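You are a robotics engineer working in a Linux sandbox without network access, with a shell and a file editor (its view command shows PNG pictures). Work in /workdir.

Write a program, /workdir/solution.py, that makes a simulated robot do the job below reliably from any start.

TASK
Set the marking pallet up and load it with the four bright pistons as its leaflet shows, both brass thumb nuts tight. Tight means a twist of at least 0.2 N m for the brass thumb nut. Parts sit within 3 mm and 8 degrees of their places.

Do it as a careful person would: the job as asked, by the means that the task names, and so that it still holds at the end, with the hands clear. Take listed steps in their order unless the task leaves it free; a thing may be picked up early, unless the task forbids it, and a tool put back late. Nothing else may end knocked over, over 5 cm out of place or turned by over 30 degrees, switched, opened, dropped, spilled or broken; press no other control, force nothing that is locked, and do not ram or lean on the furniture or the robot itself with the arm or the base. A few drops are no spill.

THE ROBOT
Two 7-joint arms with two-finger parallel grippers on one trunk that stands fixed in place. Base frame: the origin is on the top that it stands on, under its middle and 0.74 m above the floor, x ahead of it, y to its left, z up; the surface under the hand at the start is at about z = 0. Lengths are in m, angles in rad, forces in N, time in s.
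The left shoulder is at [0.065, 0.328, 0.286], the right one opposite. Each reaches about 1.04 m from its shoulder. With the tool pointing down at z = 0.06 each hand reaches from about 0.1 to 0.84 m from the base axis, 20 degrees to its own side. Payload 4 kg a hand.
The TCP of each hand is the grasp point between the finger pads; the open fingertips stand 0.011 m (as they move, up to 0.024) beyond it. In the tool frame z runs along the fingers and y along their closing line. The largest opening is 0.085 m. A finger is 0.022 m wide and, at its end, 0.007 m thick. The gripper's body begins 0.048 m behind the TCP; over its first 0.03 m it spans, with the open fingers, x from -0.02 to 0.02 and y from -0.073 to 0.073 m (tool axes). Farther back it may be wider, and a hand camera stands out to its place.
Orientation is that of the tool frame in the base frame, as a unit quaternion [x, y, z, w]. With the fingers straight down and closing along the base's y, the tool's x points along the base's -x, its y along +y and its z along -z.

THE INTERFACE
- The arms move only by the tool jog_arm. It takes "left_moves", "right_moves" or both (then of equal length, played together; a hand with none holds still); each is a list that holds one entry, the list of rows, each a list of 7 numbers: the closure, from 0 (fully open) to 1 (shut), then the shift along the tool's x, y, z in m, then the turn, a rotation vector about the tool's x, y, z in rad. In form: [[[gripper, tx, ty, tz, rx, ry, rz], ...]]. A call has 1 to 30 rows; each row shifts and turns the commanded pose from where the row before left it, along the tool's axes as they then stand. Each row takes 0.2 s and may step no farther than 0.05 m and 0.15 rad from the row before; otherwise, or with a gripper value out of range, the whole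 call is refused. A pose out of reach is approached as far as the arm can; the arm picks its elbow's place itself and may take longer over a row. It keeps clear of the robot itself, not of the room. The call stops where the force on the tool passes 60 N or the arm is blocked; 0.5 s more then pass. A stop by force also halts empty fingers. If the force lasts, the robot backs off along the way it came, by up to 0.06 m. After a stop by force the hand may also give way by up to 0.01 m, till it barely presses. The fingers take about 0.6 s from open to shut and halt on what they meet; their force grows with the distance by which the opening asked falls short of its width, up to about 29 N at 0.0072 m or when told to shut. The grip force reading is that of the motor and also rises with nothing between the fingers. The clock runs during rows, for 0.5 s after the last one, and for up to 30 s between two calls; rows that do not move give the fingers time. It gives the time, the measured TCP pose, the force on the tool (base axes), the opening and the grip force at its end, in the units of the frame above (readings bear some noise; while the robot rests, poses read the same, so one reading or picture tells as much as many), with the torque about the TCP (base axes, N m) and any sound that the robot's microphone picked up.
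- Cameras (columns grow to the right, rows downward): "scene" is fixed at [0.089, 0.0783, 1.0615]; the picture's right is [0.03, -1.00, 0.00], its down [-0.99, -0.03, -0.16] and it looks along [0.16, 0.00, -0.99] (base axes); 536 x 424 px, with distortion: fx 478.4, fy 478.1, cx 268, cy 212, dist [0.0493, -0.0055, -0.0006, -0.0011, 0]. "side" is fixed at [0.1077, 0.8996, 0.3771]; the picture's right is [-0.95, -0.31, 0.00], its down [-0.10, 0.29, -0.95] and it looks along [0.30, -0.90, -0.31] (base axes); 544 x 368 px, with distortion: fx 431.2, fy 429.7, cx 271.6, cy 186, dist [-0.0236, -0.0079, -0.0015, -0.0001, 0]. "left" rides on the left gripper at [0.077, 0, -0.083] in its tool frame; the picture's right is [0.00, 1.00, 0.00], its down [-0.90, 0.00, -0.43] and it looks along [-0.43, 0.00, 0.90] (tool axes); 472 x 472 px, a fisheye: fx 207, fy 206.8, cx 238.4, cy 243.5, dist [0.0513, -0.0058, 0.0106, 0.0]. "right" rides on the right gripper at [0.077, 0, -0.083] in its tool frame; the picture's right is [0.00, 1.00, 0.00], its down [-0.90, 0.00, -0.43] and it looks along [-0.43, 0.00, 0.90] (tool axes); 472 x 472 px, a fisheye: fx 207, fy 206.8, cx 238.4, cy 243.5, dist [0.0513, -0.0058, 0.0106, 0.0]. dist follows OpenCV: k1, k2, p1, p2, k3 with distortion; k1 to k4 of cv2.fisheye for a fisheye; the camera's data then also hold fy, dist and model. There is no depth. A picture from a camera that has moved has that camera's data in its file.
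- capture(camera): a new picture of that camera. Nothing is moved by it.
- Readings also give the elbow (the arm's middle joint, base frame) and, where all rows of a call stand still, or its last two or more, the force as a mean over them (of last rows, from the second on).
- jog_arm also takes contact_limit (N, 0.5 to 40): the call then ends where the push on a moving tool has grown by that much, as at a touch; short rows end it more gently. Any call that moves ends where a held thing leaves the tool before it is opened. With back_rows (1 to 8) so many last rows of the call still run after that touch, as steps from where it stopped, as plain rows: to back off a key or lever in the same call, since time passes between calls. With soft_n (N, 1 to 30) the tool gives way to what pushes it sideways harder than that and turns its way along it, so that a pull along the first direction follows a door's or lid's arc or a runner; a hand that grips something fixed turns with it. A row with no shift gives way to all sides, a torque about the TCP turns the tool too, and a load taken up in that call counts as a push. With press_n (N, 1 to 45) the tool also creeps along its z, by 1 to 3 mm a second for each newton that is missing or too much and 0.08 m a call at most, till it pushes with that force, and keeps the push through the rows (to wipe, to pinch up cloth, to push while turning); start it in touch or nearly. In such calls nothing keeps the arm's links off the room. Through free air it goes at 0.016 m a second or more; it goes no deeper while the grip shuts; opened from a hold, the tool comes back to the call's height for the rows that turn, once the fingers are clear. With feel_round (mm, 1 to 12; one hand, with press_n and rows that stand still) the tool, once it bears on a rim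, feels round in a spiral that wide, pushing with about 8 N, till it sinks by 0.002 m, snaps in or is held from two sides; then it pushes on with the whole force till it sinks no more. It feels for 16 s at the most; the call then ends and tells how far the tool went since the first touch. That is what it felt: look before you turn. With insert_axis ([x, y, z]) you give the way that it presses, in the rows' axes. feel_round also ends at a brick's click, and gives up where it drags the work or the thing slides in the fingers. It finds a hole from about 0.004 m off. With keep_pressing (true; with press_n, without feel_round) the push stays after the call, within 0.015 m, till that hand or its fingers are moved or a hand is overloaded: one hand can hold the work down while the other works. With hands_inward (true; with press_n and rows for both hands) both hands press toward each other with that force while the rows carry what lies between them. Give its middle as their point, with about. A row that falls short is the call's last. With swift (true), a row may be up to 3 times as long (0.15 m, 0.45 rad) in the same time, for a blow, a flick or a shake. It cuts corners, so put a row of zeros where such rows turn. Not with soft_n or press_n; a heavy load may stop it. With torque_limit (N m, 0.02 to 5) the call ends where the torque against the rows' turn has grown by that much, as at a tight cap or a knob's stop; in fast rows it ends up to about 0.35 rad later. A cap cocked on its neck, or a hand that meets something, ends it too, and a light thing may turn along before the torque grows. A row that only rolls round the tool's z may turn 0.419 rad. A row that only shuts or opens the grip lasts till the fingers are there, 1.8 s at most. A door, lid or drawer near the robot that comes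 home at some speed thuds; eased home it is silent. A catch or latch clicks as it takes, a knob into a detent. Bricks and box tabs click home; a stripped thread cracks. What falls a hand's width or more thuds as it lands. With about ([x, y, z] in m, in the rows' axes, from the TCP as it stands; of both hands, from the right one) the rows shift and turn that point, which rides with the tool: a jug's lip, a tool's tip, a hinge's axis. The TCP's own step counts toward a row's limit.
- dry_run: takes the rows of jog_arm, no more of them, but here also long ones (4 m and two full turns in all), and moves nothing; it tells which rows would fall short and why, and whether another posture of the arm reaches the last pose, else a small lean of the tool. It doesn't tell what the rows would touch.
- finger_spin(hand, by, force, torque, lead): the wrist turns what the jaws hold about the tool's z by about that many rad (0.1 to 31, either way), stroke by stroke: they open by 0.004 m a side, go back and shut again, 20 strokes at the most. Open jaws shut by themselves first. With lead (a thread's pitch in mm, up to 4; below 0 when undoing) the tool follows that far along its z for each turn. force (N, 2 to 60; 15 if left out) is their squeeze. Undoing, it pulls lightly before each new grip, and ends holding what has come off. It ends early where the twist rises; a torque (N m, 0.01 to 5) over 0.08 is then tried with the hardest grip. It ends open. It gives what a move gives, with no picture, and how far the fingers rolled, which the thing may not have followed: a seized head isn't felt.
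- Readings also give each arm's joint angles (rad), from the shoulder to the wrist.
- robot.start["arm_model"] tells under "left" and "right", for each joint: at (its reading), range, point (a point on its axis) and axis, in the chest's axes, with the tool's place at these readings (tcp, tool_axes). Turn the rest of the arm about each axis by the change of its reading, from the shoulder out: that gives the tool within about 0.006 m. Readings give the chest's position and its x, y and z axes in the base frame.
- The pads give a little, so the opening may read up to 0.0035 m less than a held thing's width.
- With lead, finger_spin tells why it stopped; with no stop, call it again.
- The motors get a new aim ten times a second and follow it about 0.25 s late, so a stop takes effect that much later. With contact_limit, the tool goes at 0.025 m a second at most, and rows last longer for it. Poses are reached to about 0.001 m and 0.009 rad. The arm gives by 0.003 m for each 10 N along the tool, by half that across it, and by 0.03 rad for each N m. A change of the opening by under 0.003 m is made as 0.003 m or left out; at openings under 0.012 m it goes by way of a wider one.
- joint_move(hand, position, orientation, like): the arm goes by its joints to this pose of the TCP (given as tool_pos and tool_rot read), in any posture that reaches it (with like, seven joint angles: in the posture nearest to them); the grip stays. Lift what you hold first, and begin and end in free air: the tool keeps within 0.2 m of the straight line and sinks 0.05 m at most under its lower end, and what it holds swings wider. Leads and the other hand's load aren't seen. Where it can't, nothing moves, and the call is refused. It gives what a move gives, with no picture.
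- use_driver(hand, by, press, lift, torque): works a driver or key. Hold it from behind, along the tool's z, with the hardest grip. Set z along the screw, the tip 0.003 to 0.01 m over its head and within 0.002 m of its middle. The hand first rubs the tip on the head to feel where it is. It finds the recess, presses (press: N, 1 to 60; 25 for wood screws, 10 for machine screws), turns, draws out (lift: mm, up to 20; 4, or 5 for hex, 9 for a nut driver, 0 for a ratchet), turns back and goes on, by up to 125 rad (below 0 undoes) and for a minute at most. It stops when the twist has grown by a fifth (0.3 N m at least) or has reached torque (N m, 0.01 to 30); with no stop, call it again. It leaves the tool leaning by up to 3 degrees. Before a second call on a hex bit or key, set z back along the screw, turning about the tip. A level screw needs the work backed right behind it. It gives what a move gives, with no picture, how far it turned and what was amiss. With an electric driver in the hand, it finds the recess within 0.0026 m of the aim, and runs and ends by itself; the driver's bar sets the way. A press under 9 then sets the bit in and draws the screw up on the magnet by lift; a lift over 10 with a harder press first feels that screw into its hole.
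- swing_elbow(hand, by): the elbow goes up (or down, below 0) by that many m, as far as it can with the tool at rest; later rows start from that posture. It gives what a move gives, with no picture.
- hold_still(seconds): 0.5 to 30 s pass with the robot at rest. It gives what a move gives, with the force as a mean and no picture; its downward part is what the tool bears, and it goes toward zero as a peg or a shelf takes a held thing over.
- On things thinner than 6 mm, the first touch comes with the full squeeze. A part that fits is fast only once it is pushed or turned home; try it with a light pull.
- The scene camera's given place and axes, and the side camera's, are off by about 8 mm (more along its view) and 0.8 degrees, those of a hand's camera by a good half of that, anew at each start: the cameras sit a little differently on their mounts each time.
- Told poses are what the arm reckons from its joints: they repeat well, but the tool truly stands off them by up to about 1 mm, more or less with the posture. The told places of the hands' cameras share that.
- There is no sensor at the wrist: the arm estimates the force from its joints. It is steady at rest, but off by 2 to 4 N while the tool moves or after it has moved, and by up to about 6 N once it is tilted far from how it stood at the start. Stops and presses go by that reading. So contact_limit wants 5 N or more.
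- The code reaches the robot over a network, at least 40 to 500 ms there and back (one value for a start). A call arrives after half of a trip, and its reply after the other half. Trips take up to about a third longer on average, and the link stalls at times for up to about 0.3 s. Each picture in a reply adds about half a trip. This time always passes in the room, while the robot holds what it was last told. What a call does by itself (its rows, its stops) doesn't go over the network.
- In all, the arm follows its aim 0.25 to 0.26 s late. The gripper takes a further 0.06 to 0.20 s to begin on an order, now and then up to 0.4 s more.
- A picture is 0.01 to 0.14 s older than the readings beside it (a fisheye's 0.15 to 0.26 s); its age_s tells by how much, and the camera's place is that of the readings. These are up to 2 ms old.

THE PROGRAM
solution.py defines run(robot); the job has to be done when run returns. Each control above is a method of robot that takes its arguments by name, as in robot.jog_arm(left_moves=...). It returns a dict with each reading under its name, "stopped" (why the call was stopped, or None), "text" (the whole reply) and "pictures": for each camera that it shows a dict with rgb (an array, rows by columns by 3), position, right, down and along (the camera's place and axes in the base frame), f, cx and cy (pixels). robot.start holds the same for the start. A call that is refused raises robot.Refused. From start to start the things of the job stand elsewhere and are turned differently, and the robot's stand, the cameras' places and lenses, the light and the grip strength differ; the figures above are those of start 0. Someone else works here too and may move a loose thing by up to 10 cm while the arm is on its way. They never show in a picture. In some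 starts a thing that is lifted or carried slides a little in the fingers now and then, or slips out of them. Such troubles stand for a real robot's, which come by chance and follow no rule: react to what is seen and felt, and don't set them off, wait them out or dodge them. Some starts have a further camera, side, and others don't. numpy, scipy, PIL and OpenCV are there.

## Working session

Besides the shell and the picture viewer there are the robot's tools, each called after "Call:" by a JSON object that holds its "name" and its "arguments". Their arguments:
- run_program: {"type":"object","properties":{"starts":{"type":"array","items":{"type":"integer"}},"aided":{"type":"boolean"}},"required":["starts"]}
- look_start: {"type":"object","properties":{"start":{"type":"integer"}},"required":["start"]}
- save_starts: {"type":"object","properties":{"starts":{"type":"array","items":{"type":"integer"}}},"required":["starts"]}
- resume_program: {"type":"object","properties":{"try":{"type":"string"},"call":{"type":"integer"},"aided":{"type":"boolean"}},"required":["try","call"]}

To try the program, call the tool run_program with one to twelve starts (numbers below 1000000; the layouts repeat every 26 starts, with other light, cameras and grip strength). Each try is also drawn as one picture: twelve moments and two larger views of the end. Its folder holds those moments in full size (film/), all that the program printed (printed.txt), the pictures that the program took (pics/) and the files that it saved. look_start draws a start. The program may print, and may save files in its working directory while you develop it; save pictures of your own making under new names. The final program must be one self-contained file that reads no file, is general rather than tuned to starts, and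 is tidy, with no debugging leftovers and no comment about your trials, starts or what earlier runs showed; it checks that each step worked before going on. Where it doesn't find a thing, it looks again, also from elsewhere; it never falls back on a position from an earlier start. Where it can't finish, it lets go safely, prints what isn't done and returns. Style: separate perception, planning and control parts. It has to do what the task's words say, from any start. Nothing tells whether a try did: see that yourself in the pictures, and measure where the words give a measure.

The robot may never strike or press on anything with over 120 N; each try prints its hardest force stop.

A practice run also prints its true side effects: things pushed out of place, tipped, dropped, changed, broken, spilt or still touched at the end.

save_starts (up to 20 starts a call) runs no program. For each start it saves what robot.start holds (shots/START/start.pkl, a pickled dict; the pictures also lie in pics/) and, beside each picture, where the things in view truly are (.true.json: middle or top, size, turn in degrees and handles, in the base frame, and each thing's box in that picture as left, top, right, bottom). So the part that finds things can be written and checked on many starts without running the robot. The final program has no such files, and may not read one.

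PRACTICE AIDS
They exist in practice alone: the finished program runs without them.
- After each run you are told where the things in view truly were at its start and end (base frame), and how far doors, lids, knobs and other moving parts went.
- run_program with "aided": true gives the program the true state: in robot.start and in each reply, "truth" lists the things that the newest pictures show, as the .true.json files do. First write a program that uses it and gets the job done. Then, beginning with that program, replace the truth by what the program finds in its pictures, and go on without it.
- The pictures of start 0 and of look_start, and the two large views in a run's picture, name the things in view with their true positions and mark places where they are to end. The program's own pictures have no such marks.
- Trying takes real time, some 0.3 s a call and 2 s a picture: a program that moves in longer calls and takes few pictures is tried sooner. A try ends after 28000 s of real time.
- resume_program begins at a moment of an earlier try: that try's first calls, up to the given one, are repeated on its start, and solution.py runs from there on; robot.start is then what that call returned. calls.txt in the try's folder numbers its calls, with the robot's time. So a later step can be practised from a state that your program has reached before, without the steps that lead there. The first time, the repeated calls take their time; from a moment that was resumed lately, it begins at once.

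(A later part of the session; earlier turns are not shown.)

Call:
{"name": "run_program", "arguments": {"starts": [132,135,139,148,149,155]}}

```text
start 132: the program ran to its end; ended at 1492 s after 512 calls; force stops 0; side effects: none; picture: runs/037_start132/film.png
truly, at the start (base frame, m): marking pallet middle [0.293, 0.508, 0.045], turned -179.0 degrees; blue spigot middle [0.205, 0.798, 0.027], turned 0.0 degrees; index pin middle [0.016, 0.715, 0.016], turned 45.0 degrees; wide bright piston middle [0.034, 0.44, 0.023], turned -83.0 degrees; red spigot middle [0.111, 0.661, 0.018], turned 113.0 degrees; index pin middle [0.132, 0.75, 0.016], turned 149.0 degrees; narrow bright piston middle [0.059, 0.211, 0.02], turned 57.0 degrees; red spigot middle [0.382, 0.879, 0.018], turned 98.0 degrees; index pin middle [0.452, 0.472, 0.016], turned 26.0 degrees; narrow bright piston middle [0.215, 0.33, 0.02], turned -124.0 degrees; blue spigot middle [0.275, 0.701, 0.027], turned 0.0 degrees; index pin middle [0.183, 0.897, 0.016], turned 124.0 degrees; wide bright piston middle [0.255, 0.205, 0.023], turned 60.0 degrees; spacer sleeve middle [0.388, 0.82, 0.046], turned -90.0 degrees; spacer sleeve middle [0.388, 0.772, 0.046], turned -90.0 degrees; mask plate middle [0.403, 0.259, 0.013], turned -88.0 degrees
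truly, at the end (base frame, m): marking pallet middle [0.293, 0.508, 0.045], turned -179.0 degrees; blue spigot middle [0.333, 0.561, 0.025], turned -179.0 degrees; wide bright piston middle [0.334, 0.549, 0.047], turned -1.0 degrees; red spigot middle [0.253, 0.562, 0.029], turned 179.0 degrees; index pin middle [0.255, 0.425, 0.024], turned 164.0 degrees; narrow bright piston middle [0.253, 0.548, 0.051], turned 175.0 degrees; red spigot middle [0.334, 0.454, 0.029], turned 1.0 degrees; index pin middle [0.332, 0.591, 0.024], turned 27.0 degrees; narrow bright piston middle [0.334, 0.468, 0.051], turned -178.0 degrees; blue spigot middle [0.254, 0.455, 0.025], turned 1.0 degrees; index pin middle [0.334, 0.426, 0.024], turned 96.0 degrees; wide bright piston middle [0.254, 0.468, 0.047], turned -180.0 degrees; spacer sleeve middle [0.206, 0.508, 0.044], turned 60.0 degrees; spacer sleeve middle [0.381, 0.509, 0.044], turned -120.0 degrees; mask plate middle [0.293, 0.508, 0.083], turned 0.0 degrees; lot tag middle [0.206, 0.591, 0.038], turned 1.0 degrees
t 1284 
  #490 l finge {'by': 15.0, 'force': 15, 'torque': 0.32000000000000006, 'lead': 1.25} [205.3 507.1 108.3] e F[-3.9 -0.4  0. ] op 42.5 t 1346 fingers rolled: 14.992 | strokes: 6
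  #491 l jog_a  [205.3 507.1 108.3] e[0. 0. 0.] F[-3.9 -0.5  0. ] op 45.2 t 1348 
  #492 l jog_a {'contact_limit': 9} [205.3 506.9 108.2] e[ 0.8 -0.  -0.1] F[-2.9 -2.5  0.4] op 45.2 t 1349 
  #493 l finge {'by': 15.0, 'force': 15, 'torque': 0.32000000000000006, 'lead': 1.25} [205.2 506.8 105. ] e F[-3.7 -0.9  2. ] op 39.2 t 1413 fingers rolled: 14.992 | strokes: 6
  #494 l jog_a  [205.2 506.8 105. ] e[0. 0. 0.] F[-3.7 -0.9  1.9] op 44.5 t 1414 
  #495 l jog_a {'contact_limit': 9} [203.8 507.  104.5] e[-0.7  0.1 -0.8] F[-2.7  0.9  1.2] op 44.5 t 1415 
  #496 l finge {'by': 15.0, 'force': 15, 'torque': 0.32000000000000006, 'lead': 1.25} [205.4 507.6 104.9] e F[-3.7 -1.2 -0.1] op 39.2 t 1459 fingers rolled: 8.308 | strokes: 5 | stopped: the twist at the wrist rose to the torque asked for
  #497 l jog_a  [205.3 507.5 104.5] e[-0.1 -0.1 -0.4] F[-3.8  0.4  3. ] op 39.2 t 1461 
  #498 l jog_a  [205.1 507.7 104.6] e[-0.3  0.1 -0.3] F[-5.   0.6  1.8] op 26.5 t 1463 
  #499 l jog_a  [205.2 507.9 104.6] e[-0.2  0.3 -0.3] F[-3.4 -0.4  0.6] op 25.9 t 1464 
  #500 l jog_a  [205.2 507.8 104.6] e[-0.2  0.2 -0.3] F[-2.7 -0.3  0.7] op 35.3 t 1465 
== TWIST 0.270
  #501 l jog_a  [205.2 507.8 104.5] e[-0.2  0.2 -0.4] F[-2.6 -0.4  0.7] op 44.5 t 1466 
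  #502 l jog_a  [204.9 507.6 155. ] e[-0.5  0.   0.1] F[-3.1  0.4 -0.5] op 44.5 t 1468 
  #503 capture
     seated thumb nut (204.7 506.4 73.5) yaw -179.6 tilt 0.1 sc 0.76 gr 0.90 S vs release d [-0.1  0.5 -0. ] r [-0.  -0.1  0. ] vs goal d [-0.1  0.5 -0. ] r [-0.  -0.1  0. ]
== INSPECT
  #504 l joint  [251.4 515.7 144.8] e F[-5.4  0.   1. ] op 44.5 t 1472 
  #505 l joint  [327.3 549.7 161.3] e F[-2.5 -0.1 -0.4] op 44.5 t 1474 
  #506 l joint  [390.5 585.  154.5] e F[-3.5 -1.8 -0.6] op 44.5 t 1476 
  #507 l jog_a  [390.2 584.9 154.6] e[0.  0.3 0.3] F[-3.5 -1.8 -0.7] op 85.1 t 1478 
  #508 capture
  #509 l joint  [194.9 584.7 154. ] e F[-2.  -1.7  2.7] op 85.1 t 1481 
  #510 l jog_a  [194.9 584.8 154. ] e[-0.   0.2 -0.3] F[-2.  -1.7  2.6] op 85.1 t 1482 
  #511 capture
     pallet sup 0.90 n 472 d [-0.1 -0.2 -0.1] r [-0.   0.1  0.1]
     pallet sup 0.92 n 469 d [ 0.2  0.2 -0.2] r [0.  0.  0.1]
  #512 l joint  [308.  623.  497.4] e F[-2.4  0.  -0.1] op 85.1 t 1492 
The pallet is set up and loaded; both nuts are tight.
real 1157 s cpu 122 s calls 512

start 135: the program ran to its end; ended at 1634 s after 551 calls; force stops 0; side effects: none; picture: runs/037_start135/film.png
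truly, at the start (base frame, m): marking pallet middle [0.299, 0.214, 0.045], turned -90.0 degrees; blue spigot middle [0.144, 0.495, 0.019], turned -113.0 degrees; index pin middle [0.285, 0.577, 0.016], turned 169.0 degrees; wide bright piston middle [0.084, 0.152, 0.023], turned -17.0 degrees; red spigot middle [0.205, 0.399, 0.031], turned 0.0 degrees; index pin middle [0.494, 0.51, 0.016], turned -7.0 degrees; narrow bright piston middle [0.037, -0.105, 0.02], turned -140.0 degrees; red spigot middle [0.347, 0.576, 0.018], turned -91.0 degrees; index pin middle [0.189, 0.576, 0.016], turned -118.0 degrees; narrow bright piston middle [0.191, -0.077, 0.02], turned -65.0 degrees; blue spigot middle [0.589, 0.469, 0.017], turned 40.0 degrees; index pin middle [0.137, 0.362, 0.016], turned 54.0 degrees; wide bright piston middle [0.212, 0.052, 0.023], turned -137.0 degrees; spacer sleeve middle [0.388, 0.52, 0.046], turned -90.0 degrees; spacer sleeve middle [0.388, 0.472, 0.046], turned -90.0 degrees; mask plate middle [0.37, -0.066, 0.013], turned -83.0 degrees
truly, at the end (base frame, m): marking pallet middle [0.299, 0.214, 0.045], turned -90.0 degrees; blue spigot middle [0.35, 0.174, 0.025], turned 91.0 degrees; index pin middle [0.38, 0.254, 0.024], turned -101.0 degrees; wide bright piston middle [0.259, 0.253, 0.047], turned 91.0 degrees; red spigot middle [0.353, 0.253, 0.029], turned 90.0 degrees; index pin middle [0.217, 0.174, 0.024], turned 173.0 degrees; narrow bright piston middle [0.339, 0.254, 0.051], turned -87.0 degrees; red spigot middle [0.244, 0.174, 0.029], turned -90.0 degrees; index pin middle [0.38, 0.174, 0.024], turned 31.0 degrees; narrow bright piston middle [0.259, 0.173, 0.051], turned -88.0 degrees; blue spigot middle [0.246,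 0.254, 0.025], turned -90.0 degrees; index pin middle [0.217, 0.254, 0.024], turned 40.0 degrees; wide bright piston middle [0.338, 0.174, 0.047], turned -89.0 degrees; spacer sleeve middle [0.298, 0.125, 0.044], turned -178.0 degrees; spacer sleeve middle [0.3, 0.302, 0.044], turned -16.0 degrees; mask plate middle [0.299, 0.213, 0.083], turned -91.0 degrees
a  [299.4 301.9 154.7] e[ 0.2 -0.2  0.4] F[-0.1 -0.7  0.9] op 44.3 t 1406 
  #530 l jog_a {'contact_limit': 9} [299.2 302.  110.6] e[ 0.  -0.1 -0.7] F[-0.4 -1.   2.1] op 44.3 t 1409 
  #531 l finge {'by': 15.0, 'force': 15, 'torque': 0.32000000000000006, 'lead': 1.25} [299.6 301.9 109.3] e F[-0.8  0.   1.6] op 41.6 t 1472 fingers rolled: 14.137 | strokes: 6
  #532 l jog_a  [299.6 301.9 109.2] e[ 0.   0.  -0.1] F[-0.8  0.   1.4] op 44.8 t 1474 
  #533 l jog_a {'contact_limit': 9} [299.7 302.1 108.3] e[0.5 0.  0. ] F[-0.9 -0.9  1.6] op 44.8 t 1475 
  #534 l finge {'by': 15.0, 'force': 15, 'torque': 0.32000000000000006, 'lead': 1.25} [299.6 301.6 105.3] e F[-1.9 -1.5  1.8] op 41.3 t 1534 fingers rolled: 12.566 | strokes: 5
  #535 l jog_a  [299.6 301.6 105.3] e[0. 0. 0.] F[-2.  -1.5  1.7] op 44.3 t 1536 
  #536 l jog_a {'contact_limit': 9} [298.6 301.6 105.2] e[-0.6 -0.5 -0.1] F[-1.9 -1.3  1.9] op 44.3 t 1537 
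  #537 l finge {'by': 15.0, 'force': 15, 'torque': 0.32000000000000006, 'lead': 1.25} [300.  302.3 104.9] e F[1.4 0.9 1.1] op 39.7 t 1603 fingers rolled: 11.257 | strokes: 6 | stopped: the twist at the wrist rose to the torque asked for
  #538 l jog_a  [300.  302.3 104.9] e[0. 0. 0.] F[1.4 0.7 1. ] op 25.9 t 1605 
  #539 l jog_a  [300.4 302.4 104.9] e[0.4 0.1 0. ] F[ 1.4 -1.1  1.7] op 26.7 t 1606 
  #540 l jog_a  [300.4 302.4 104.8] e[ 0.4  0.1 -0.1] F[ 1.4 -0.3  1.6] op 35.9 t 1607 
== TWIST 0.350
  #541 l jog_a  [300.4 302.4 104.8] e[ 0.4  0.1 -0.1] F[ 1.4 -0.2  1.6] op 44.0 t 1608 
  #542 l jog_a  [299.7 302.5 154.8] e[-0.3  0.2 -0.1] F[ 0.8 -0.1  1.6] op 44.0 t 1610 
  #543 capture
     seated thumb nut (298.3 302.7 73.9) yaw -90.3 tilt 0.1 sc 0.83 gr 0.88 S vs release d [-0.6 -0.8  0.4] r [0.1 0.1 0. ] vs goal d [-0.6 -0.8  0.4] r [0.1 0.1 0. ]
== INSPECT
  #544 l joint  [296.6 227.4 149.1] e F[-0.6  0.6  1.5] op 44.0 t 1614 
  #545 l joint  [376.1 116.1 154.8] e F[ 0.8 -0.1 -0.2] op 44.0 t 1617 
  #546 l jog_a  [375.8 116.4 154.8] e[ 0.2 -0.   0.5] F[ 0.9 -0.1 -0.2] op 85.3 t 1619 
  #547 capture
  #548 l joint  [347.6 328.6 154.5] e F[-0.5 -1.8  2.1] op 85.3 t 1622 
  #549 l jog_a  [347.7 328.5 154.2] e[-0.   0.2 -0.1] F[-0.5 -1.9  2.1] op 85.3 t 1623 
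  #550 capture
     pallet sup 0.92 n 465 d [-0.2 -0.4 -0.2] r [-0.2  0.   0. ]
     pallet sup 0.90 n 437 d [-0.2  0.   0.3] r [0.  0.1 0. ]
  #551 l joint  [307.5 623.3 497.5] e F[ 0.2  0.5 -0.5] op 85.3 t 1634 
The pallet is set up and loaded; both nuts are tight.
real 1269 s cpu 128 s calls 551

start 139: the program ran to its end; ended at 1362 s after 516 calls; force stops 0; side effects: none; picture: runs/037_start139/film.png
truly, at the start (base frame, m): marking pallet middle [0.249, 0.561, 0.045], turned -3.0 degrees; blue spigot middle [0.165, 0.881, 0.017], turned 25.0 degrees; index pin middle [0.455, 0.924, 0.016], turned 19.0 degrees; wide bright piston middle [0.057, 0.487, 0.023], turned 75.0 degrees; red spigot middle [0.058, 0.757, 0.018], turned -75.0 degrees; index pin middle [0.619, 0.919, 0.016], turned -167.0 degrees; narrow bright piston middle [0.465, 0.507, 0.02], turned 129.0 degrees; red spigot middle [0.162, 0.731, 0.018], turned -135.0 degrees; index pin middle [0.473, 0.661, 0.016], turned -23.0 degrees; narrow bright piston middle [0.269, 0.331, 0.02], turned 162.0 degrees; blue spigot middle [0.612, 0.842, 0.017], turned 115.0 degrees; index pin middle [0.39, 0.923, 0.016], turned -170.0 degrees; wide bright piston middle [0.16, 0.303, 0.023], turned 175.0 degrees; spacer sleeve middle [0.438, 0.87, 0.046], turned -90.0 degrees; spacer sleeve middle [0.438, 0.822, 0.046], turned -90.0 degrees; mask plate middle [0.429, 0.274, 0.013], turned -81.0 degrees
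truly, at the end (base frame, m): marking pallet middle [0.249, 0.561, 0.045], turned -3.0 degrees; blue spigot middle [0.206, 0.511, 0.025], turned -3.0 degrees; index pin middle [0.213, 0.645, 0.024], turned -164.0 degrees; wide bright piston middle [0.29, 0.598, 0.047], turned -4.0 degrees; red spigot middle [0.212, 0.617, 0.029], turned 176.0 degrees; index pin middle [0.293, 0.641, 0.024], turned -5.0 degrees; narrow bright piston middle [0.21, 0.603, 0.051], turned -2.0 degrees; red spigot middle [0.285, 0.505, 0.029], turned -3.0 degrees; index pin middle [0.204, 0.481, 0.024], turned -176.0 degrees; narrow bright piston middle [0.287, 0.519, 0.051], turned 176.0 degrees; blue spigot middle [0.291, 0.611, 0.025], turned 175.0 degrees; index pin middle [0.284, 0.477, 0.024], turned 7.0 degrees; wide bright piston middle [0.207, 0.523, 0.047], turned 177.0 degrees; spacer sleeve middle [0.16, 0.565, 0.044], turned 146.0 degrees; spacer sleeve middle [0.336, 0.556, 0.044], turned 42.0 degrees; mask plate middle [0.248, 0.561, 0.083], turned -3.0 degrees
3 t 1139 
  #494 l jog_a  [161.5 566.4 154.4] e[0.  0.1 0.1] F[-0.7 -0.3  0.2] op 43.9 t 1140 
  #495 l jog_a {'contact_limit': 9} [161.7 566.1 110.8] e[ 0.2 -0.2 -0.5] F[0.8 0.6 1.3] op 43.9 t 1142 
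  #496 l finge {'by': 15.0, 'force': 15, 'torque': 0.32000000000000006, 'lead': 1.25} [161.1 565.7 109. ] e F[ 0.7 -0.2  0.1] op 39.3 t 1206 fingers rolled: 14.137 | strokes: 6
  #497 l jog_a  [161.1 565.7 109. ] e[0. 0. 0.] F[ 0.7 -0.1  0.1] op 43.9 t 1207 
  #498 l jog_a {'contact_limit': 9} [160.8 566.8 107.7] e[-0.7  0.5 -0.6] F[ 1.  -0.5  0.8] op 43.9 t 1208 
  #499 l finge {'by': 15.0, 'force': 15, 'torque': 0.32000000000000006, 'lead': 1.25} [161.1 565.4 105.7] e F[ 2.2 -0.1  0.7] op 39.3 t 1267 fingers rolled: 12.566 | strokes: 5
  #500 l jog_a  [161.1 565.4 105.7] e[0. 0. 0.] F[ 2.1 -0.1  0.7] op 44.6 t 1268 
  #501 l jog_a {'contact_limit': 9} [161.6 566.7 105.7] e[0.1 0.4 0.4] F[ 1.  -0.1 -0.3] op 43.9 t 1269 
  #502 l finge {'by': 15.0, 'force': 15, 'torque': 0.32000000000000006, 'lead': 1.25} [160.8 565.5 104. ] e F[ 0.5  0.5 -1.2] op 39.3 t 1336 fingers rolled: 11.24 | strokes: 6 | stopped: the twist at the wrist rose to the torque asked for
  #503 l jog_a  [160.9 565.5 104. ] e[0.1 0.  0. ] F[ 0.1  0.4 -0.6] op 26.1 t 1337 
  #504 l jog_a  [160.7 566.  104. ] e[-0.1  0.5  0. ] F[0.8 1.2 0. ] op 26.4 t 1338 
  #505 l jog_a  [160.8 565.6 104. ] e[0.  0.1 0. ] F[0.8 0.  0.1] op 35.6 t 1339 
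== TWIST 0.630
  #506 l jog_a  [160.8 565.6 103.9] e[ 0.   0.1 -0.1] F[0.8 0.  0.1] op 44.6 t 1340 
  #507 l jog_a  [160.9 565.9 154. ] e[0.1 0.4 0. ] F[ 1.3  0.4 -0.2] op 44.6 t 1342 
  #508 capture
     seated thumb nut (162.0 565.3 73.4) yaw -3.3 tilt 0.2 sc 0.74 gr 0.87 S vs release d [ 0.6 -0.9 -0.1] r [0.  0.2 0. ] vs goal d [ 0.6 -0.9 -0.1] r [ 0.   0.2 -0. ]
== INSPECT
  #509 l joint  [240.8 598.2 141.5] e F[-1.6 -0.9 -0.9] op 44.6 t 1344 
  #510 l joint  [347.3 638.2 154. ] e F[0.2 0.5 0.1] op 44.6 t 1347 
  #511 l jog_a  [347.  638.2 154. ] e[ 0.   0.1 -0.3] F[0.2 0.6 0.1] op 84.8 t 1348 
  #512 capture
  #513 l joint  [151.2 638.3 154.4] e F[1.4 0.8 0.2] op 84.8 t 1351 
  #514 l jog_a  [151.7 638.4 154.3] e[-0.   0.3  0. ] F[1.6 1.  0.2] op 84.8 t 1352 
  #515 capture
     pallet sup 0.79 n 479 d [ 0.4 -0.6  0.4] r [-0.2  0.4  0.1]
     pallet sup 0.90 n 457 d [-0.6 -0.  -0.1] r [ 0.1 -0.1  0.2]
  #516 l joint  [308.4 623.6 496.8] e F[ 0.5  1.  -0.8] op 84.8 t 1362 
The pallet is set up and loaded; both nuts are tight.
real 1115 s cpu 121 s calls 516

start 148: the program ran to its end; ended at 1388 s after 530 calls; force stops 0; side effects: none; picture: runs/037_start148/film.png
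truly, at the start (base frame, m): marking pallet middle [0.345, 0.06, 0.045], turned -90.0 degrees; blue spigot middle [0.204, 0.256, 0.021], turned 31.0 degrees; index pin middle [0.492, 0.1, 0.016], turned -96.0 degrees; wide bright piston middle [0.036, -0.166, 0.023], turned -165.0 degrees; red spigot middle [0.122, 0.124, 0.018], turned 53.0 degrees; index pin middle [0.128, 0.289, 0.016], turned 159.0 degrees; narrow bright piston middle [0.489, -0.018, 0.02], turned 172.0 degrees; red spigot middle [0.309, 0.422, 0.021], turned -136.0 degrees; index pin middle [0.405, 0.421, 0.016], turned 139.0 degrees; narrow bright piston middle [0.145, -0.048, 0.02], turned 102.0 degrees; blue spigot middle [0.325, 0.251, 0.027], turned 0.0 degrees; index pin middle [0.48, 0.063, 0.016], turned 60.0 degrees; wide bright piston middle [0.269, -0.126, 0.023], turned 148.0 degrees; spacer sleeve middle [0.438, 0.37, 0.046], turned -90.0 degrees; spacer sleeve middle [0.438, 0.322, 0.046], turned -90.0 degrees; mask plate middle [0.457, -0.178, 0.013], turned -90.0 degrees
truly, at the end (base frame, m): marking pallet middle [0.345, 0.06, 0.045], turned -90.0 degrees; blue spigot middle [0.397, 0.02, 0.025], turned 91.0 degrees; index pin middle [0.427, 0.02, 0.024], turned -171.0 degrees; wide bright piston middle [0.306, 0.1, 0.047], turned -87.0 degrees; red spigot middle [0.291, 0.02, 0.029], turned -90.0 degrees; index pin middle [0.427, 0.1, 0.024], turned -126.0 degrees; narrow bright piston middle [0.385, 0.1, 0.051], turned 88.0 degrees; red spigot middle [0.4, 0.1, 0.029], turned 89.0 degrees; index pin middle [0.263, 0.1, 0.024], turned 35.0 degrees; narrow bright piston middle [0.305, 0.021, 0.051], turned 87.0 degrees; blue spigot middle [0.293, 0.1, 0.025], turned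 -89.0 degrees; index pin middle [0.263, 0.02, 0.024], turned 44.0 degrees; wide bright piston middle [0.385, 0.02, 0.047], turned 90.0 degrees; spacer sleeve middle [0.345, 0.148, 0.044], turned -120.0 degrees; spacer sleeve middle [0.344, -0.028, 0.044], turned -165.0 degrees; mask plate middle [0.345, 0.06, 0.083], turned -90.0 degrees
 ] e F[0.6 2.5 0.6] op 35.1 t 1180 
  #508 l jog_a  [344.9 147.4 153.9] e[-0.1  0.2 -0.4] F[0.6 2.8 0.9] op 44.0 t 1181 
  #509 l jog_a {'contact_limit': 9} [345.  147.7 111.1] e[-0.   0.5 -0.2] F[1.2 1.4 1.4] op 44.0 t 1184 
  #510 l finge {'by': 15.0, 'force': 15, 'torque': 0.32000000000000006, 'lead': 1.25} [344.5 146.9 109.9] e F[0.7 1.9 0.4] op 39.2 t 1246 fingers rolled: 14.992 | strokes: 6
  #511 l jog_a  [344.5 146.9 109.9] e[0. 0. 0.] F[1.  1.7 0.4] op 44.0 t 1247 
  #512 l jog_a {'contact_limit': 9} [345.  148.  108.3] e[-0.   0.8  0. ] F[-0.1  1.4  1. ] op 44.0 t 1248 
  #513 l finge {'by': 15.0, 'force': 15, 'torque': 0.32000000000000006, 'lead': 1.25} [345.5 147.6 107.4] e F[2.  3.1 0.6] op 39.2 t 1309 fingers rolled: 14.661 | strokes: 6
  #514 l jog_a  [345.5 147.6 107.4] e[0. 0. 0.] F[2.  2.9 0.7] op 44.0 t 1310 
  #515 l jog_a {'contact_limit': 9} [344.3 147.1 105.4] e[-0.7 -0.1  0.1] F[0.8 1.8 0.9] op 44.0 t 1311 
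  #516 l finge {'by': 15.0, 'force': 15, 'torque': 0.32000000000000006, 'lead': 1.25} [344.8 147.2 105.9] e F[-0.2  1.7  0.7] op 39.2 t 1363 fingers rolled: 8.552 | strokes: 5 | stopped: the twist at the wrist rose to the torque asked for
  #517 l jog_a  [344.8 147.2 105.9] e[0. 0. 0.] F[-0.2  1.6  1.4] op 25.9 t 1364 
  #518 l jog_a  [345.2 147.4 105.9] e[0.4 0.2 0. ] F[-0.2  2.3  3.1] op 25.9 t 1366 
  #519 l jog_a  [345.2 147.4 105.9] e[0.4 0.2 0. ] F[0.3 1.6 2.6] op 35.1 t 1367 
== TWIST 0.520
  #520 l jog_a  [345.1 147.4 105.8] e[ 0.3  0.2 -0.1] F[0.2 1.6 2.4] op 44.3 t 1368 
  #521 l jog_a  [344.6 147.7 156.1] e[-0.2  0.5  0.2] F[0.5 2.6 0.7] op 44.3 t 1370 
  #522 capture
     seated thumb nut (345.8 146.5 73.8) yaw -90.2 tilt 0.0 sc 0.78 gr 0.89 S vs release d [0.8 0.8 0.3] r [-0. -0. -0.] vs goal d [0.8 0.8 0.3] r [-0. -0.  0.]
== INSPECT
  #523 l joint  [421.9 -38.8 153.9] e F[0.8 3.3 2. ] op 44.3 t 1373 
  #524 l jog_a  [421.9 -38.6 154.3] e[ 0.2 -0.2  0. ] F[0.7 3.3 2. ] op 85.3 t 1374 
  #525 capture
  #526 l joint  [421.8 156.9 154.1] e F[-0.6  3.5  1.3] op 85.3 t 1377 
  #527 l jog_a  [421.9 156.6 153.8] e[ 0.2 -0.3 -0.5] F[0.  3.3 1.4] op 85.3 t 1378 
  #528 capture
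     pallet sup 0.91 n 469 d [ 0.  -0.1  0. ] r [ 0.1 -0.2 -0. ]
     pallet sup 0.83 n 472 d [-0.1 -0.1 -0.1] r [ 0.1 -0.1 -0. ]
  #529 l joint  [485.2 422.4 321.8] e F[0.7 2.5 1.6] op 85.3 t 1384 
  #530 l joint  [307.  623.4 497. ] e F[2.8 2.4 1.3] op 85.3 t 1388 
The pallet is set up and loaded; both nuts are tight.
real 1136 s cpu 122 s calls 530

start 149: the program ran to its end; ended at 1648 s after 613 calls; force stops 0; side effects: none; picture: runs/037_start149/film.png
truly, at the start (base frame, m): marking pallet middle [0.345, 0.36, 0.045], turned -90.0 degrees; blue spigot middle [0.104, 0.664, 0.017], turned 44.0 degrees; index pin middle [0.198, 0.587, 0.007], turned -87.0 degrees; wide bright piston middle [0.182, 0.334, 0.023], turned 152.0 degrees; red spigot middle [0.197, 0.501, 0.018], turned -170.0 degrees; index pin middle [0.385, 0.72, 0.016], turned -171.0 degrees; narrow bright piston middle [0.103, 0.157, 0.02], turned 13.0 degrees; red spigot middle [0.325, 0.646, 0.031], turned 0.0 degrees; index pin middle [0.181, 0.398, 0.016], turned -27.0 degrees; narrow bright piston middle [0.158, 0.25, 0.02], turned -89.0 degrees; blue spigot middle [0.325, 0.551, 0.027], turned 0.0 degrees; index pin middle [0.626, 0.609, 0.016], turned -139.0 degrees; wide bright piston middle [0.258, 0.19, 0.023], turned -161.0 degrees; spacer sleeve middle [0.438, 0.67, 0.046], turned -90.0 degrees; spacer sleeve middle [0.438, 0.622, 0.046], turned -90.0 degrees; mask plate middle [0.448, 0.115, 0.013], turned -87.0 degrees
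truly, at the end (base frame, m): marking pallet middle [0.345, 0.36, 0.045], turned -90.0 degrees; blue spigot middle [0.293, 0.399, 0.025], turned -89.0 degrees; index pin middle [0.263, 0.399, 0.024], turned -59.0 degrees; wide bright piston middle [0.385, 0.32, 0.047], turned 91.0 degrees; red spigot middle [0.399, 0.399, 0.029], turned 89.0 degrees; narrow bright piston middle [0.305, 0.319, 0.051], turned 93.0 degrees; red spigot middle [0.291, 0.319, 0.029], turned -89.0 degrees; index pin middle [0.427, 0.32, 0.024], turned -28.0 degrees; narrow bright piston middle [0.384, 0.4, 0.051], turned -94.0 degrees; blue spigot middle [0.397, 0.319, 0.025], turned 90.0 degrees; index pin middle [0.263, 0.319, 0.024], turned 130.0 degrees; wide bright piston middle [0.305, 0.399, 0.047], turned -86.0 degrees; spacer sleeve middle [0.344, 0.448, 0.044], turned -106.0 degrees; spacer sleeve middle [0.345, 0.272, 0.044], turned -150.0 degrees; mask plate middle [0.344, 0.36, 0.083], turned -90.0 degrees; lot tag middle [0.261, 0.273, 0.038], turned -91.0 degrees
nt  [345.2 272.4 154.4] e F[ 0.1 -4.1  1.7] op 35.2 t 1418 
  #592 l jog_a  [345.3 272.3 154.4] e[0.2 0.2 0.1] F[ 0.1 -4.   1.8] op 44.4 t 1419 
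  #593 l jog_a {'contact_limit': 9} [345.  272.1 111.2] e[-0.1 -0.  -0.1] F[-0.5 -3.4  1.7] op 44.4 t 1421 
  #594 l finge {'by': 15.0, 'force': 15, 'torque': 0.32000000000000006, 'lead': 1.25} [344.7 271.9 108.5] e F[ 0.9 -3.2  0.1] op 39.3 t 1482 fingers rolled: 13.963 | strokes: 5
  #595 l jog_a  [344.7 271.9 108.5] e[0. 0. 0.] F[ 1.  -3.1  0. ] op 44.4 t 1483 
  #596 l jog_a {'contact_limit': 9} [345.2 272.8 108.7] e[0.1 0.7 0.4] F[ 0.8 -2.9  1.7] op 44.4 t 1484 
  #597 l finge {'by': 15.0, 'force': 15, 'torque': 0.32000000000000006, 'lead': 1.25} [344.4 271.7 105.6] e F[ 0.8 -3.4  1.9] op 39.3 t 1555 fingers rolled: 14.992 | strokes: 6
  #598 l jog_a  [344.4 271.7 105.6] e[0. 0. 0.] F[ 0.9 -3.4  1.9] op 44.4 t 1557 
  #599 l jog_a {'contact_limit': 9} [345.1 272.6 105.7] e[-0.   0.5  0.4] F[-0.4 -2.7  1.7] op 44.4 t 1558 
  #600 l finge {'by': 15.0, 'force': 15, 'torque': 0.32000000000000006, 'lead': 1.25} [344.7 271.7 104.3] e F[-1.2 -2.   1.5] op 39.6 t 1610 fingers rolled: 9.233 | strokes: 5 | stopped: the twist at the wrist rose to the torque asked for
  #601 l jog_a  [344.7 271.7 104.3] e[0. 0. 0.] F[-1.5 -1.3  2.1] op 26.0 t 1612 
  #602 l jog_a  [344.8 271.7 104.3] e[0.1 0.  0. ] F[-2.5 -1.4  1.2] op 26.9 t 1612 
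  #603 l jog_a  [344.8 271.7 104.3] e[0.1 0.  0. ] F[-1.2 -1.2  1.7] op 36.0 t 1614 
== TWIST 0.330
  #604 l jog_a  [344.8 271.7 104.2] e[ 0.1  0.  -0.1] F[-1.2 -1.2  1.8] op 44.0 t 1615 
  #605 l jog_a  [343.5 271.3 154.4] e[-1.2 -0.4  0.1] F[-0.7 -2.3  1.5] op 44.0 t 1616 
  #606 capture
     seated thumb nut (344.8 272.1 73.4) yaw -90.0 tilt 0.1 sc 0.79 gr 0.87 S vs release d [ 0.  -0.3 -0.1] r [ 0.  -0.1 -0. ] vs goal d [ 0.  -0.3 -0.1] r [ 0.  -0.1  0. ]
== INSPECT
  #607 l joint  [422.2 262.7 154.5] e F[-0.9 -2.7  2. ] op 44.0 t 1620 
  #608 l jog_a  [422.1 262.7 154.6] e[0.  0.2 0.3] F[-0.8 -2.6  2.1] op 85.2 t 1621 
  #609 capture
  #610 l joint  [422.  457.6 154. ] e F[ 0.7 -2.3  1.1] op 85.2 t 1638 
  #611 l jog_a  [422.  457.6 154. ] e[-0.1 -0.1 -0.3] F[ 0.7 -2.3  1.2] op 85.2 t 1639 
  #612 capture
     pallet sup 0.91 n 512 d [ 0.1 -0.2  0.2] r [-0.1 -0.1 -0. ]
     pallet sup 0.76 n 467 d [ 0.2 -0.   0.1] r [-0.  -0.  -0.1]
  #613 l joint  [308.  623.7 497.2] e F[ 0.8 -1.9  0.6] op 85.2 t 1648 
The pallet is set up and loaded; both nuts are tight.
real 1304 s cpu 129 s calls 613

start 155: the program ran to its end; ended at 1435 s after 548 calls; force stops 0; side effects: none; picture: runs/037_start155/film.png
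truly, at the start (base frame, m): marking pallet middle [0.345, 0.313, 0.045], turned 177.0 degrees; blue spigot middle [0.077, 0.58, 0.017], turned 136.0 degrees; index pin middle [0.433, 0.776, 0.016], turned 64.0 degrees; wide bright piston middle [0.151, 0.2, 0.023], turned -68.0 degrees; red spigot middle [0.066, 0.689, 0.018], turned -55.0 degrees; index pin middle [0.539, 0.767, 0.016], turned 161.0 degrees; narrow bright piston middle [0.177, 0.366, 0.02], turned -82.0 degrees; red spigot middle [0.509, 0.686, 0.018], turned -88.0 degrees; index pin middle [0.384, 0.496, 0.016], turned 151.0 degrees; narrow bright piston middle [0.039, 0.136, 0.02], turned -47.0 degrees; blue spigot middle [0.227, 0.483, 0.017], turned 105.0 degrees; index pin middle [0.306, 0.766, 0.007], turned -180.0 degrees; wide bright piston middle [0.239, 0.141, 0.023], turned 31.0 degrees; spacer sleeve middle [0.388, 0.72, 0.046], turned -90.0 degrees; spacer sleeve middle [0.388, 0.672, 0.046], turned -90.0 degrees; mask plate middle [0.415, 0.087, 0.013], turned 167.0 degrees
truly, at the end (base frame, m): marking pallet middle [0.345, 0.313, 0.045], turned 177.0 degrees; blue spigot middle [0.302, 0.263, 0.025], turned -3.0 degrees; index pin middle [0.31, 0.397, 0.024], turned 45.0 degrees; wide bright piston middle [0.302, 0.276, 0.047], turned 177.0 degrees; red spigot middle [0.381, 0.257, 0.029], turned -3.0 degrees; index pin middle [0.389, 0.393, 0.024], turned 113.0 degrees; narrow bright piston middle [0.307, 0.355, 0.051], turned -4.0 degrees; red spigot middle [0.308, 0.369, 0.029], turned 176.0 degrees; index pin middle [0.38, 0.23, 0.024], turned 103.0 degrees; narrow bright piston middle [0.382, 0.271, 0.051], turned -4.0 degrees; blue spigot middle [0.388, 0.363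, 0.025], turned 177.0 degrees; index pin middle [0.3, 0.234, 0.024], turned -177.0 degrees; wide bright piston middle [0.387, 0.351, 0.047], turned -3.0 degrees; spacer sleeve middle [0.432, 0.308, 0.044], turned -138.0 degrees; spacer sleeve middle [0.257, 0.318, 0.044], turned 57.0 degrees; mask plate middle [0.345, 0.313, 0.083], turned 177.0 degrees
  #526 l jog_a {'contact_limit': 9} [259.3 316.9 107. ] e[ 0.5 -1.1  0.8] F[-1.2 -0.4  1.1] op 43.9 t 1319 
  #527 l finge {'by': 5.0, 'force': 15, 'torque': 0.32000000000000006, 'lead': 1.25} [257.6 317.4 107.8] e F[-1.6  0.1  1.9] op 39.3 t 1340 fingers rolled: 4.992 | strokes: 3
  #528 l jog_a  [257.6 317.4 107.7] e[ 0.   0.  -0.1] F[-1.5  0.   1.9] op 43.9 t 1341 
  #529 l jog_a {'contact_limit': 9} [258.6 318.9 105. ] e[-0.2  0.9 -0.2] F[-0.9 -0.5  1.7] op 43.9 t 1342 
  #530 l finge {'by': 5.0, 'force': 15, 'torque': 0.32000000000000006, 'lead': 1.25} [258.8 317.8 104.5] e F[-1.5 -0.5  0.2] op 40.0 t 1372 fingers rolled: 4.992 | strokes: 3
  #531 l jog_a  [258.8 317.8 104.5] e[0. 0. 0.] F[-1.5 -0.6  0.1] op 43.9 t 1373 
  #532 l jog_a {'contact_limit': 9} [259.  318.6 105.4] e[0.2 0.6 0.2] F[-2.  -1.5  0.6] op 43.9 t 1374 
  #533 l finge {'by': 5.0, 'force': 15, 'torque': 0.32000000000000006, 'lead': 1.25} [258.4 318.4 105.9] e F[-1.9  1.1 -0.2] op 39.3 t 1402 fingers rolled: 3.124 | strokes: 4 | stopped: the twist at the wrist rose to the torque asked for
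  #534 l jog_a  [258.4 318.4 105.9] e[0. 0. 0.] F[-1.8  1.4  0.3] op 26.0 t 1404 
  #535 l jog_a  [258.5 318.6 105.9] e[0.1 0.2 0. ] F[-0.3  1.8  0.9] op 26.4 t 1404 
  #536 l jog_a  [258.6 318.5 105.9] e[0.2 0.1 0. ] F[-0.4  1.5  1.2] op 35.2 t 1405 
== TWIST 0.550
  #537 l jog_a  [258.5 318.5 105.9] e[0.1 0.1 0. ] F[-0.4  1.5  1.1] op 43.9 t 1406 
  #538 l jog_a  [258.4 317.7 156.3] e[ 0.  -0.7  0.4] F[-2.2 -0.4 -1. ] op 43.9 t 1408 
  #539 capture
     seated thumb nut (257.2 318.7 73.8) yaw 176.9 tilt 0.1 sc 0.83 gr 0.91 S vs release d [ 0.3 -0.7  0.3] r [-0.1 -0.   0. ] vs goal d [ 0.3 -0.7  0.3] r [-0.1 -0.   0. ]
== INSPECT
  #540 l joint  [247.4 236.6 154.1] e F[-0.5 -1.   1.1] op 43.9 t 1420 
  #541 l jog_a  [247.4 236.6 154. ] e[-0.4  0.3 -0.2] F[-0.6 -1.   1.1] op 85.2 t 1421 
  #542 capture
  #543 l joint  [338.9 222.  157.4] e F[-2.3 -0.3  1.7] op 85.2 t 1424 
  #544 l joint  [442.9 236.4 154. ] e F[-0.7 -0.4 -0.2] op 85.2 t 1426 
  #545 l jog_a  [442.8 236.4 154.2] e[-0.2  0.1 -0.1] F[-0.7 -0.4 -0.2] op 85.2 t 1427 
  #546 capture
     pallet sup 0.91 n 465 d [ 0.4 -0.6 -0.3] r [-0.1  0.1 -0.2]
     pallet sup 0.87 n 492 d [-0.   0.1 -0.2] r [ 0.3  0.2 -0.2]
  #547 l joint  [470.5 464.  321.2] e F[-1.2 -0.5  0.6] op 85.2 t 1432 
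  #548 l joint  [307.8 623.7 497. ] e F[-2.6 -0.4 -0.2] op 85.2 t 1435 
The pallet is set up and loaded; both nuts are tight.
real 1203 s cpu 123 s calls 548
```

```bash
cd /workdir; ls; wc -l src/*; ls -d */ | head -30; cat dev/brief.sh; cat build.py
```

```text
build.py
dev
pics
runs
shots
solution.py
src
start0
tmp
tools_truth.py
    18 src/00_head.py
   101 src/10_geometry.py
   160 src/15_solid.py
    95 src/20_chain.py
    47 src/25_hand.py
   211 src/30_parts.py
   138 src/40_camera.py
   141 src/45_fit.py
    14 src/47_calibrate.py
   121 src/50_layout.py
   226 src/55_detect.py
    60 src/56_ground.py
   438 src/58_scene.py
   129 src/60_space.py
   349 src/65_planner.py
   157 src/70_arm.py
   163 src/75_scout.py
   368 src/80_handler.py
    84 src/90_job.py
  3020 total
dev/
pics/
runs/
shots/
src/
start0/
tmp/
#!/bin/bash
# very brief log: picks, drops, troubles
grep -v "^  #\|^     \|== PUT\|== STATE\|== INSPECT\|^  File\|^    \|== SPIN\|== mount\|== SURVEY" runs/$1/printed.txt | sed 's/== //; s/ yaw / y/; s/ tilt / t/; s/ sc / s/; s/ gr [0-9.]*//' | cut -c1-${2:-130} | uniq -c | sed 's/^ *1 //'
import glob,sys
def source(): return "\n\n".join(open(f).read() for f in sorted(glob.glob('/workdir/src/*.py')))
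if __name__=='__main__':
    s=source(); a=sys.argv[1:]
    if a and a[0]=='dev':
        s+="\nRESUME = %r\n"%(a[1] if len(a)>1 and a[1]!='-' else None)+open('/workdir/dev/hooks.py').read()
        if len(a)>2: s+=open(a[2]).read()
    compile(s,'solution.py','exec'); open('/workdir/solution.py','w').write(s); print(len(s.split('\n')),'lines')
```

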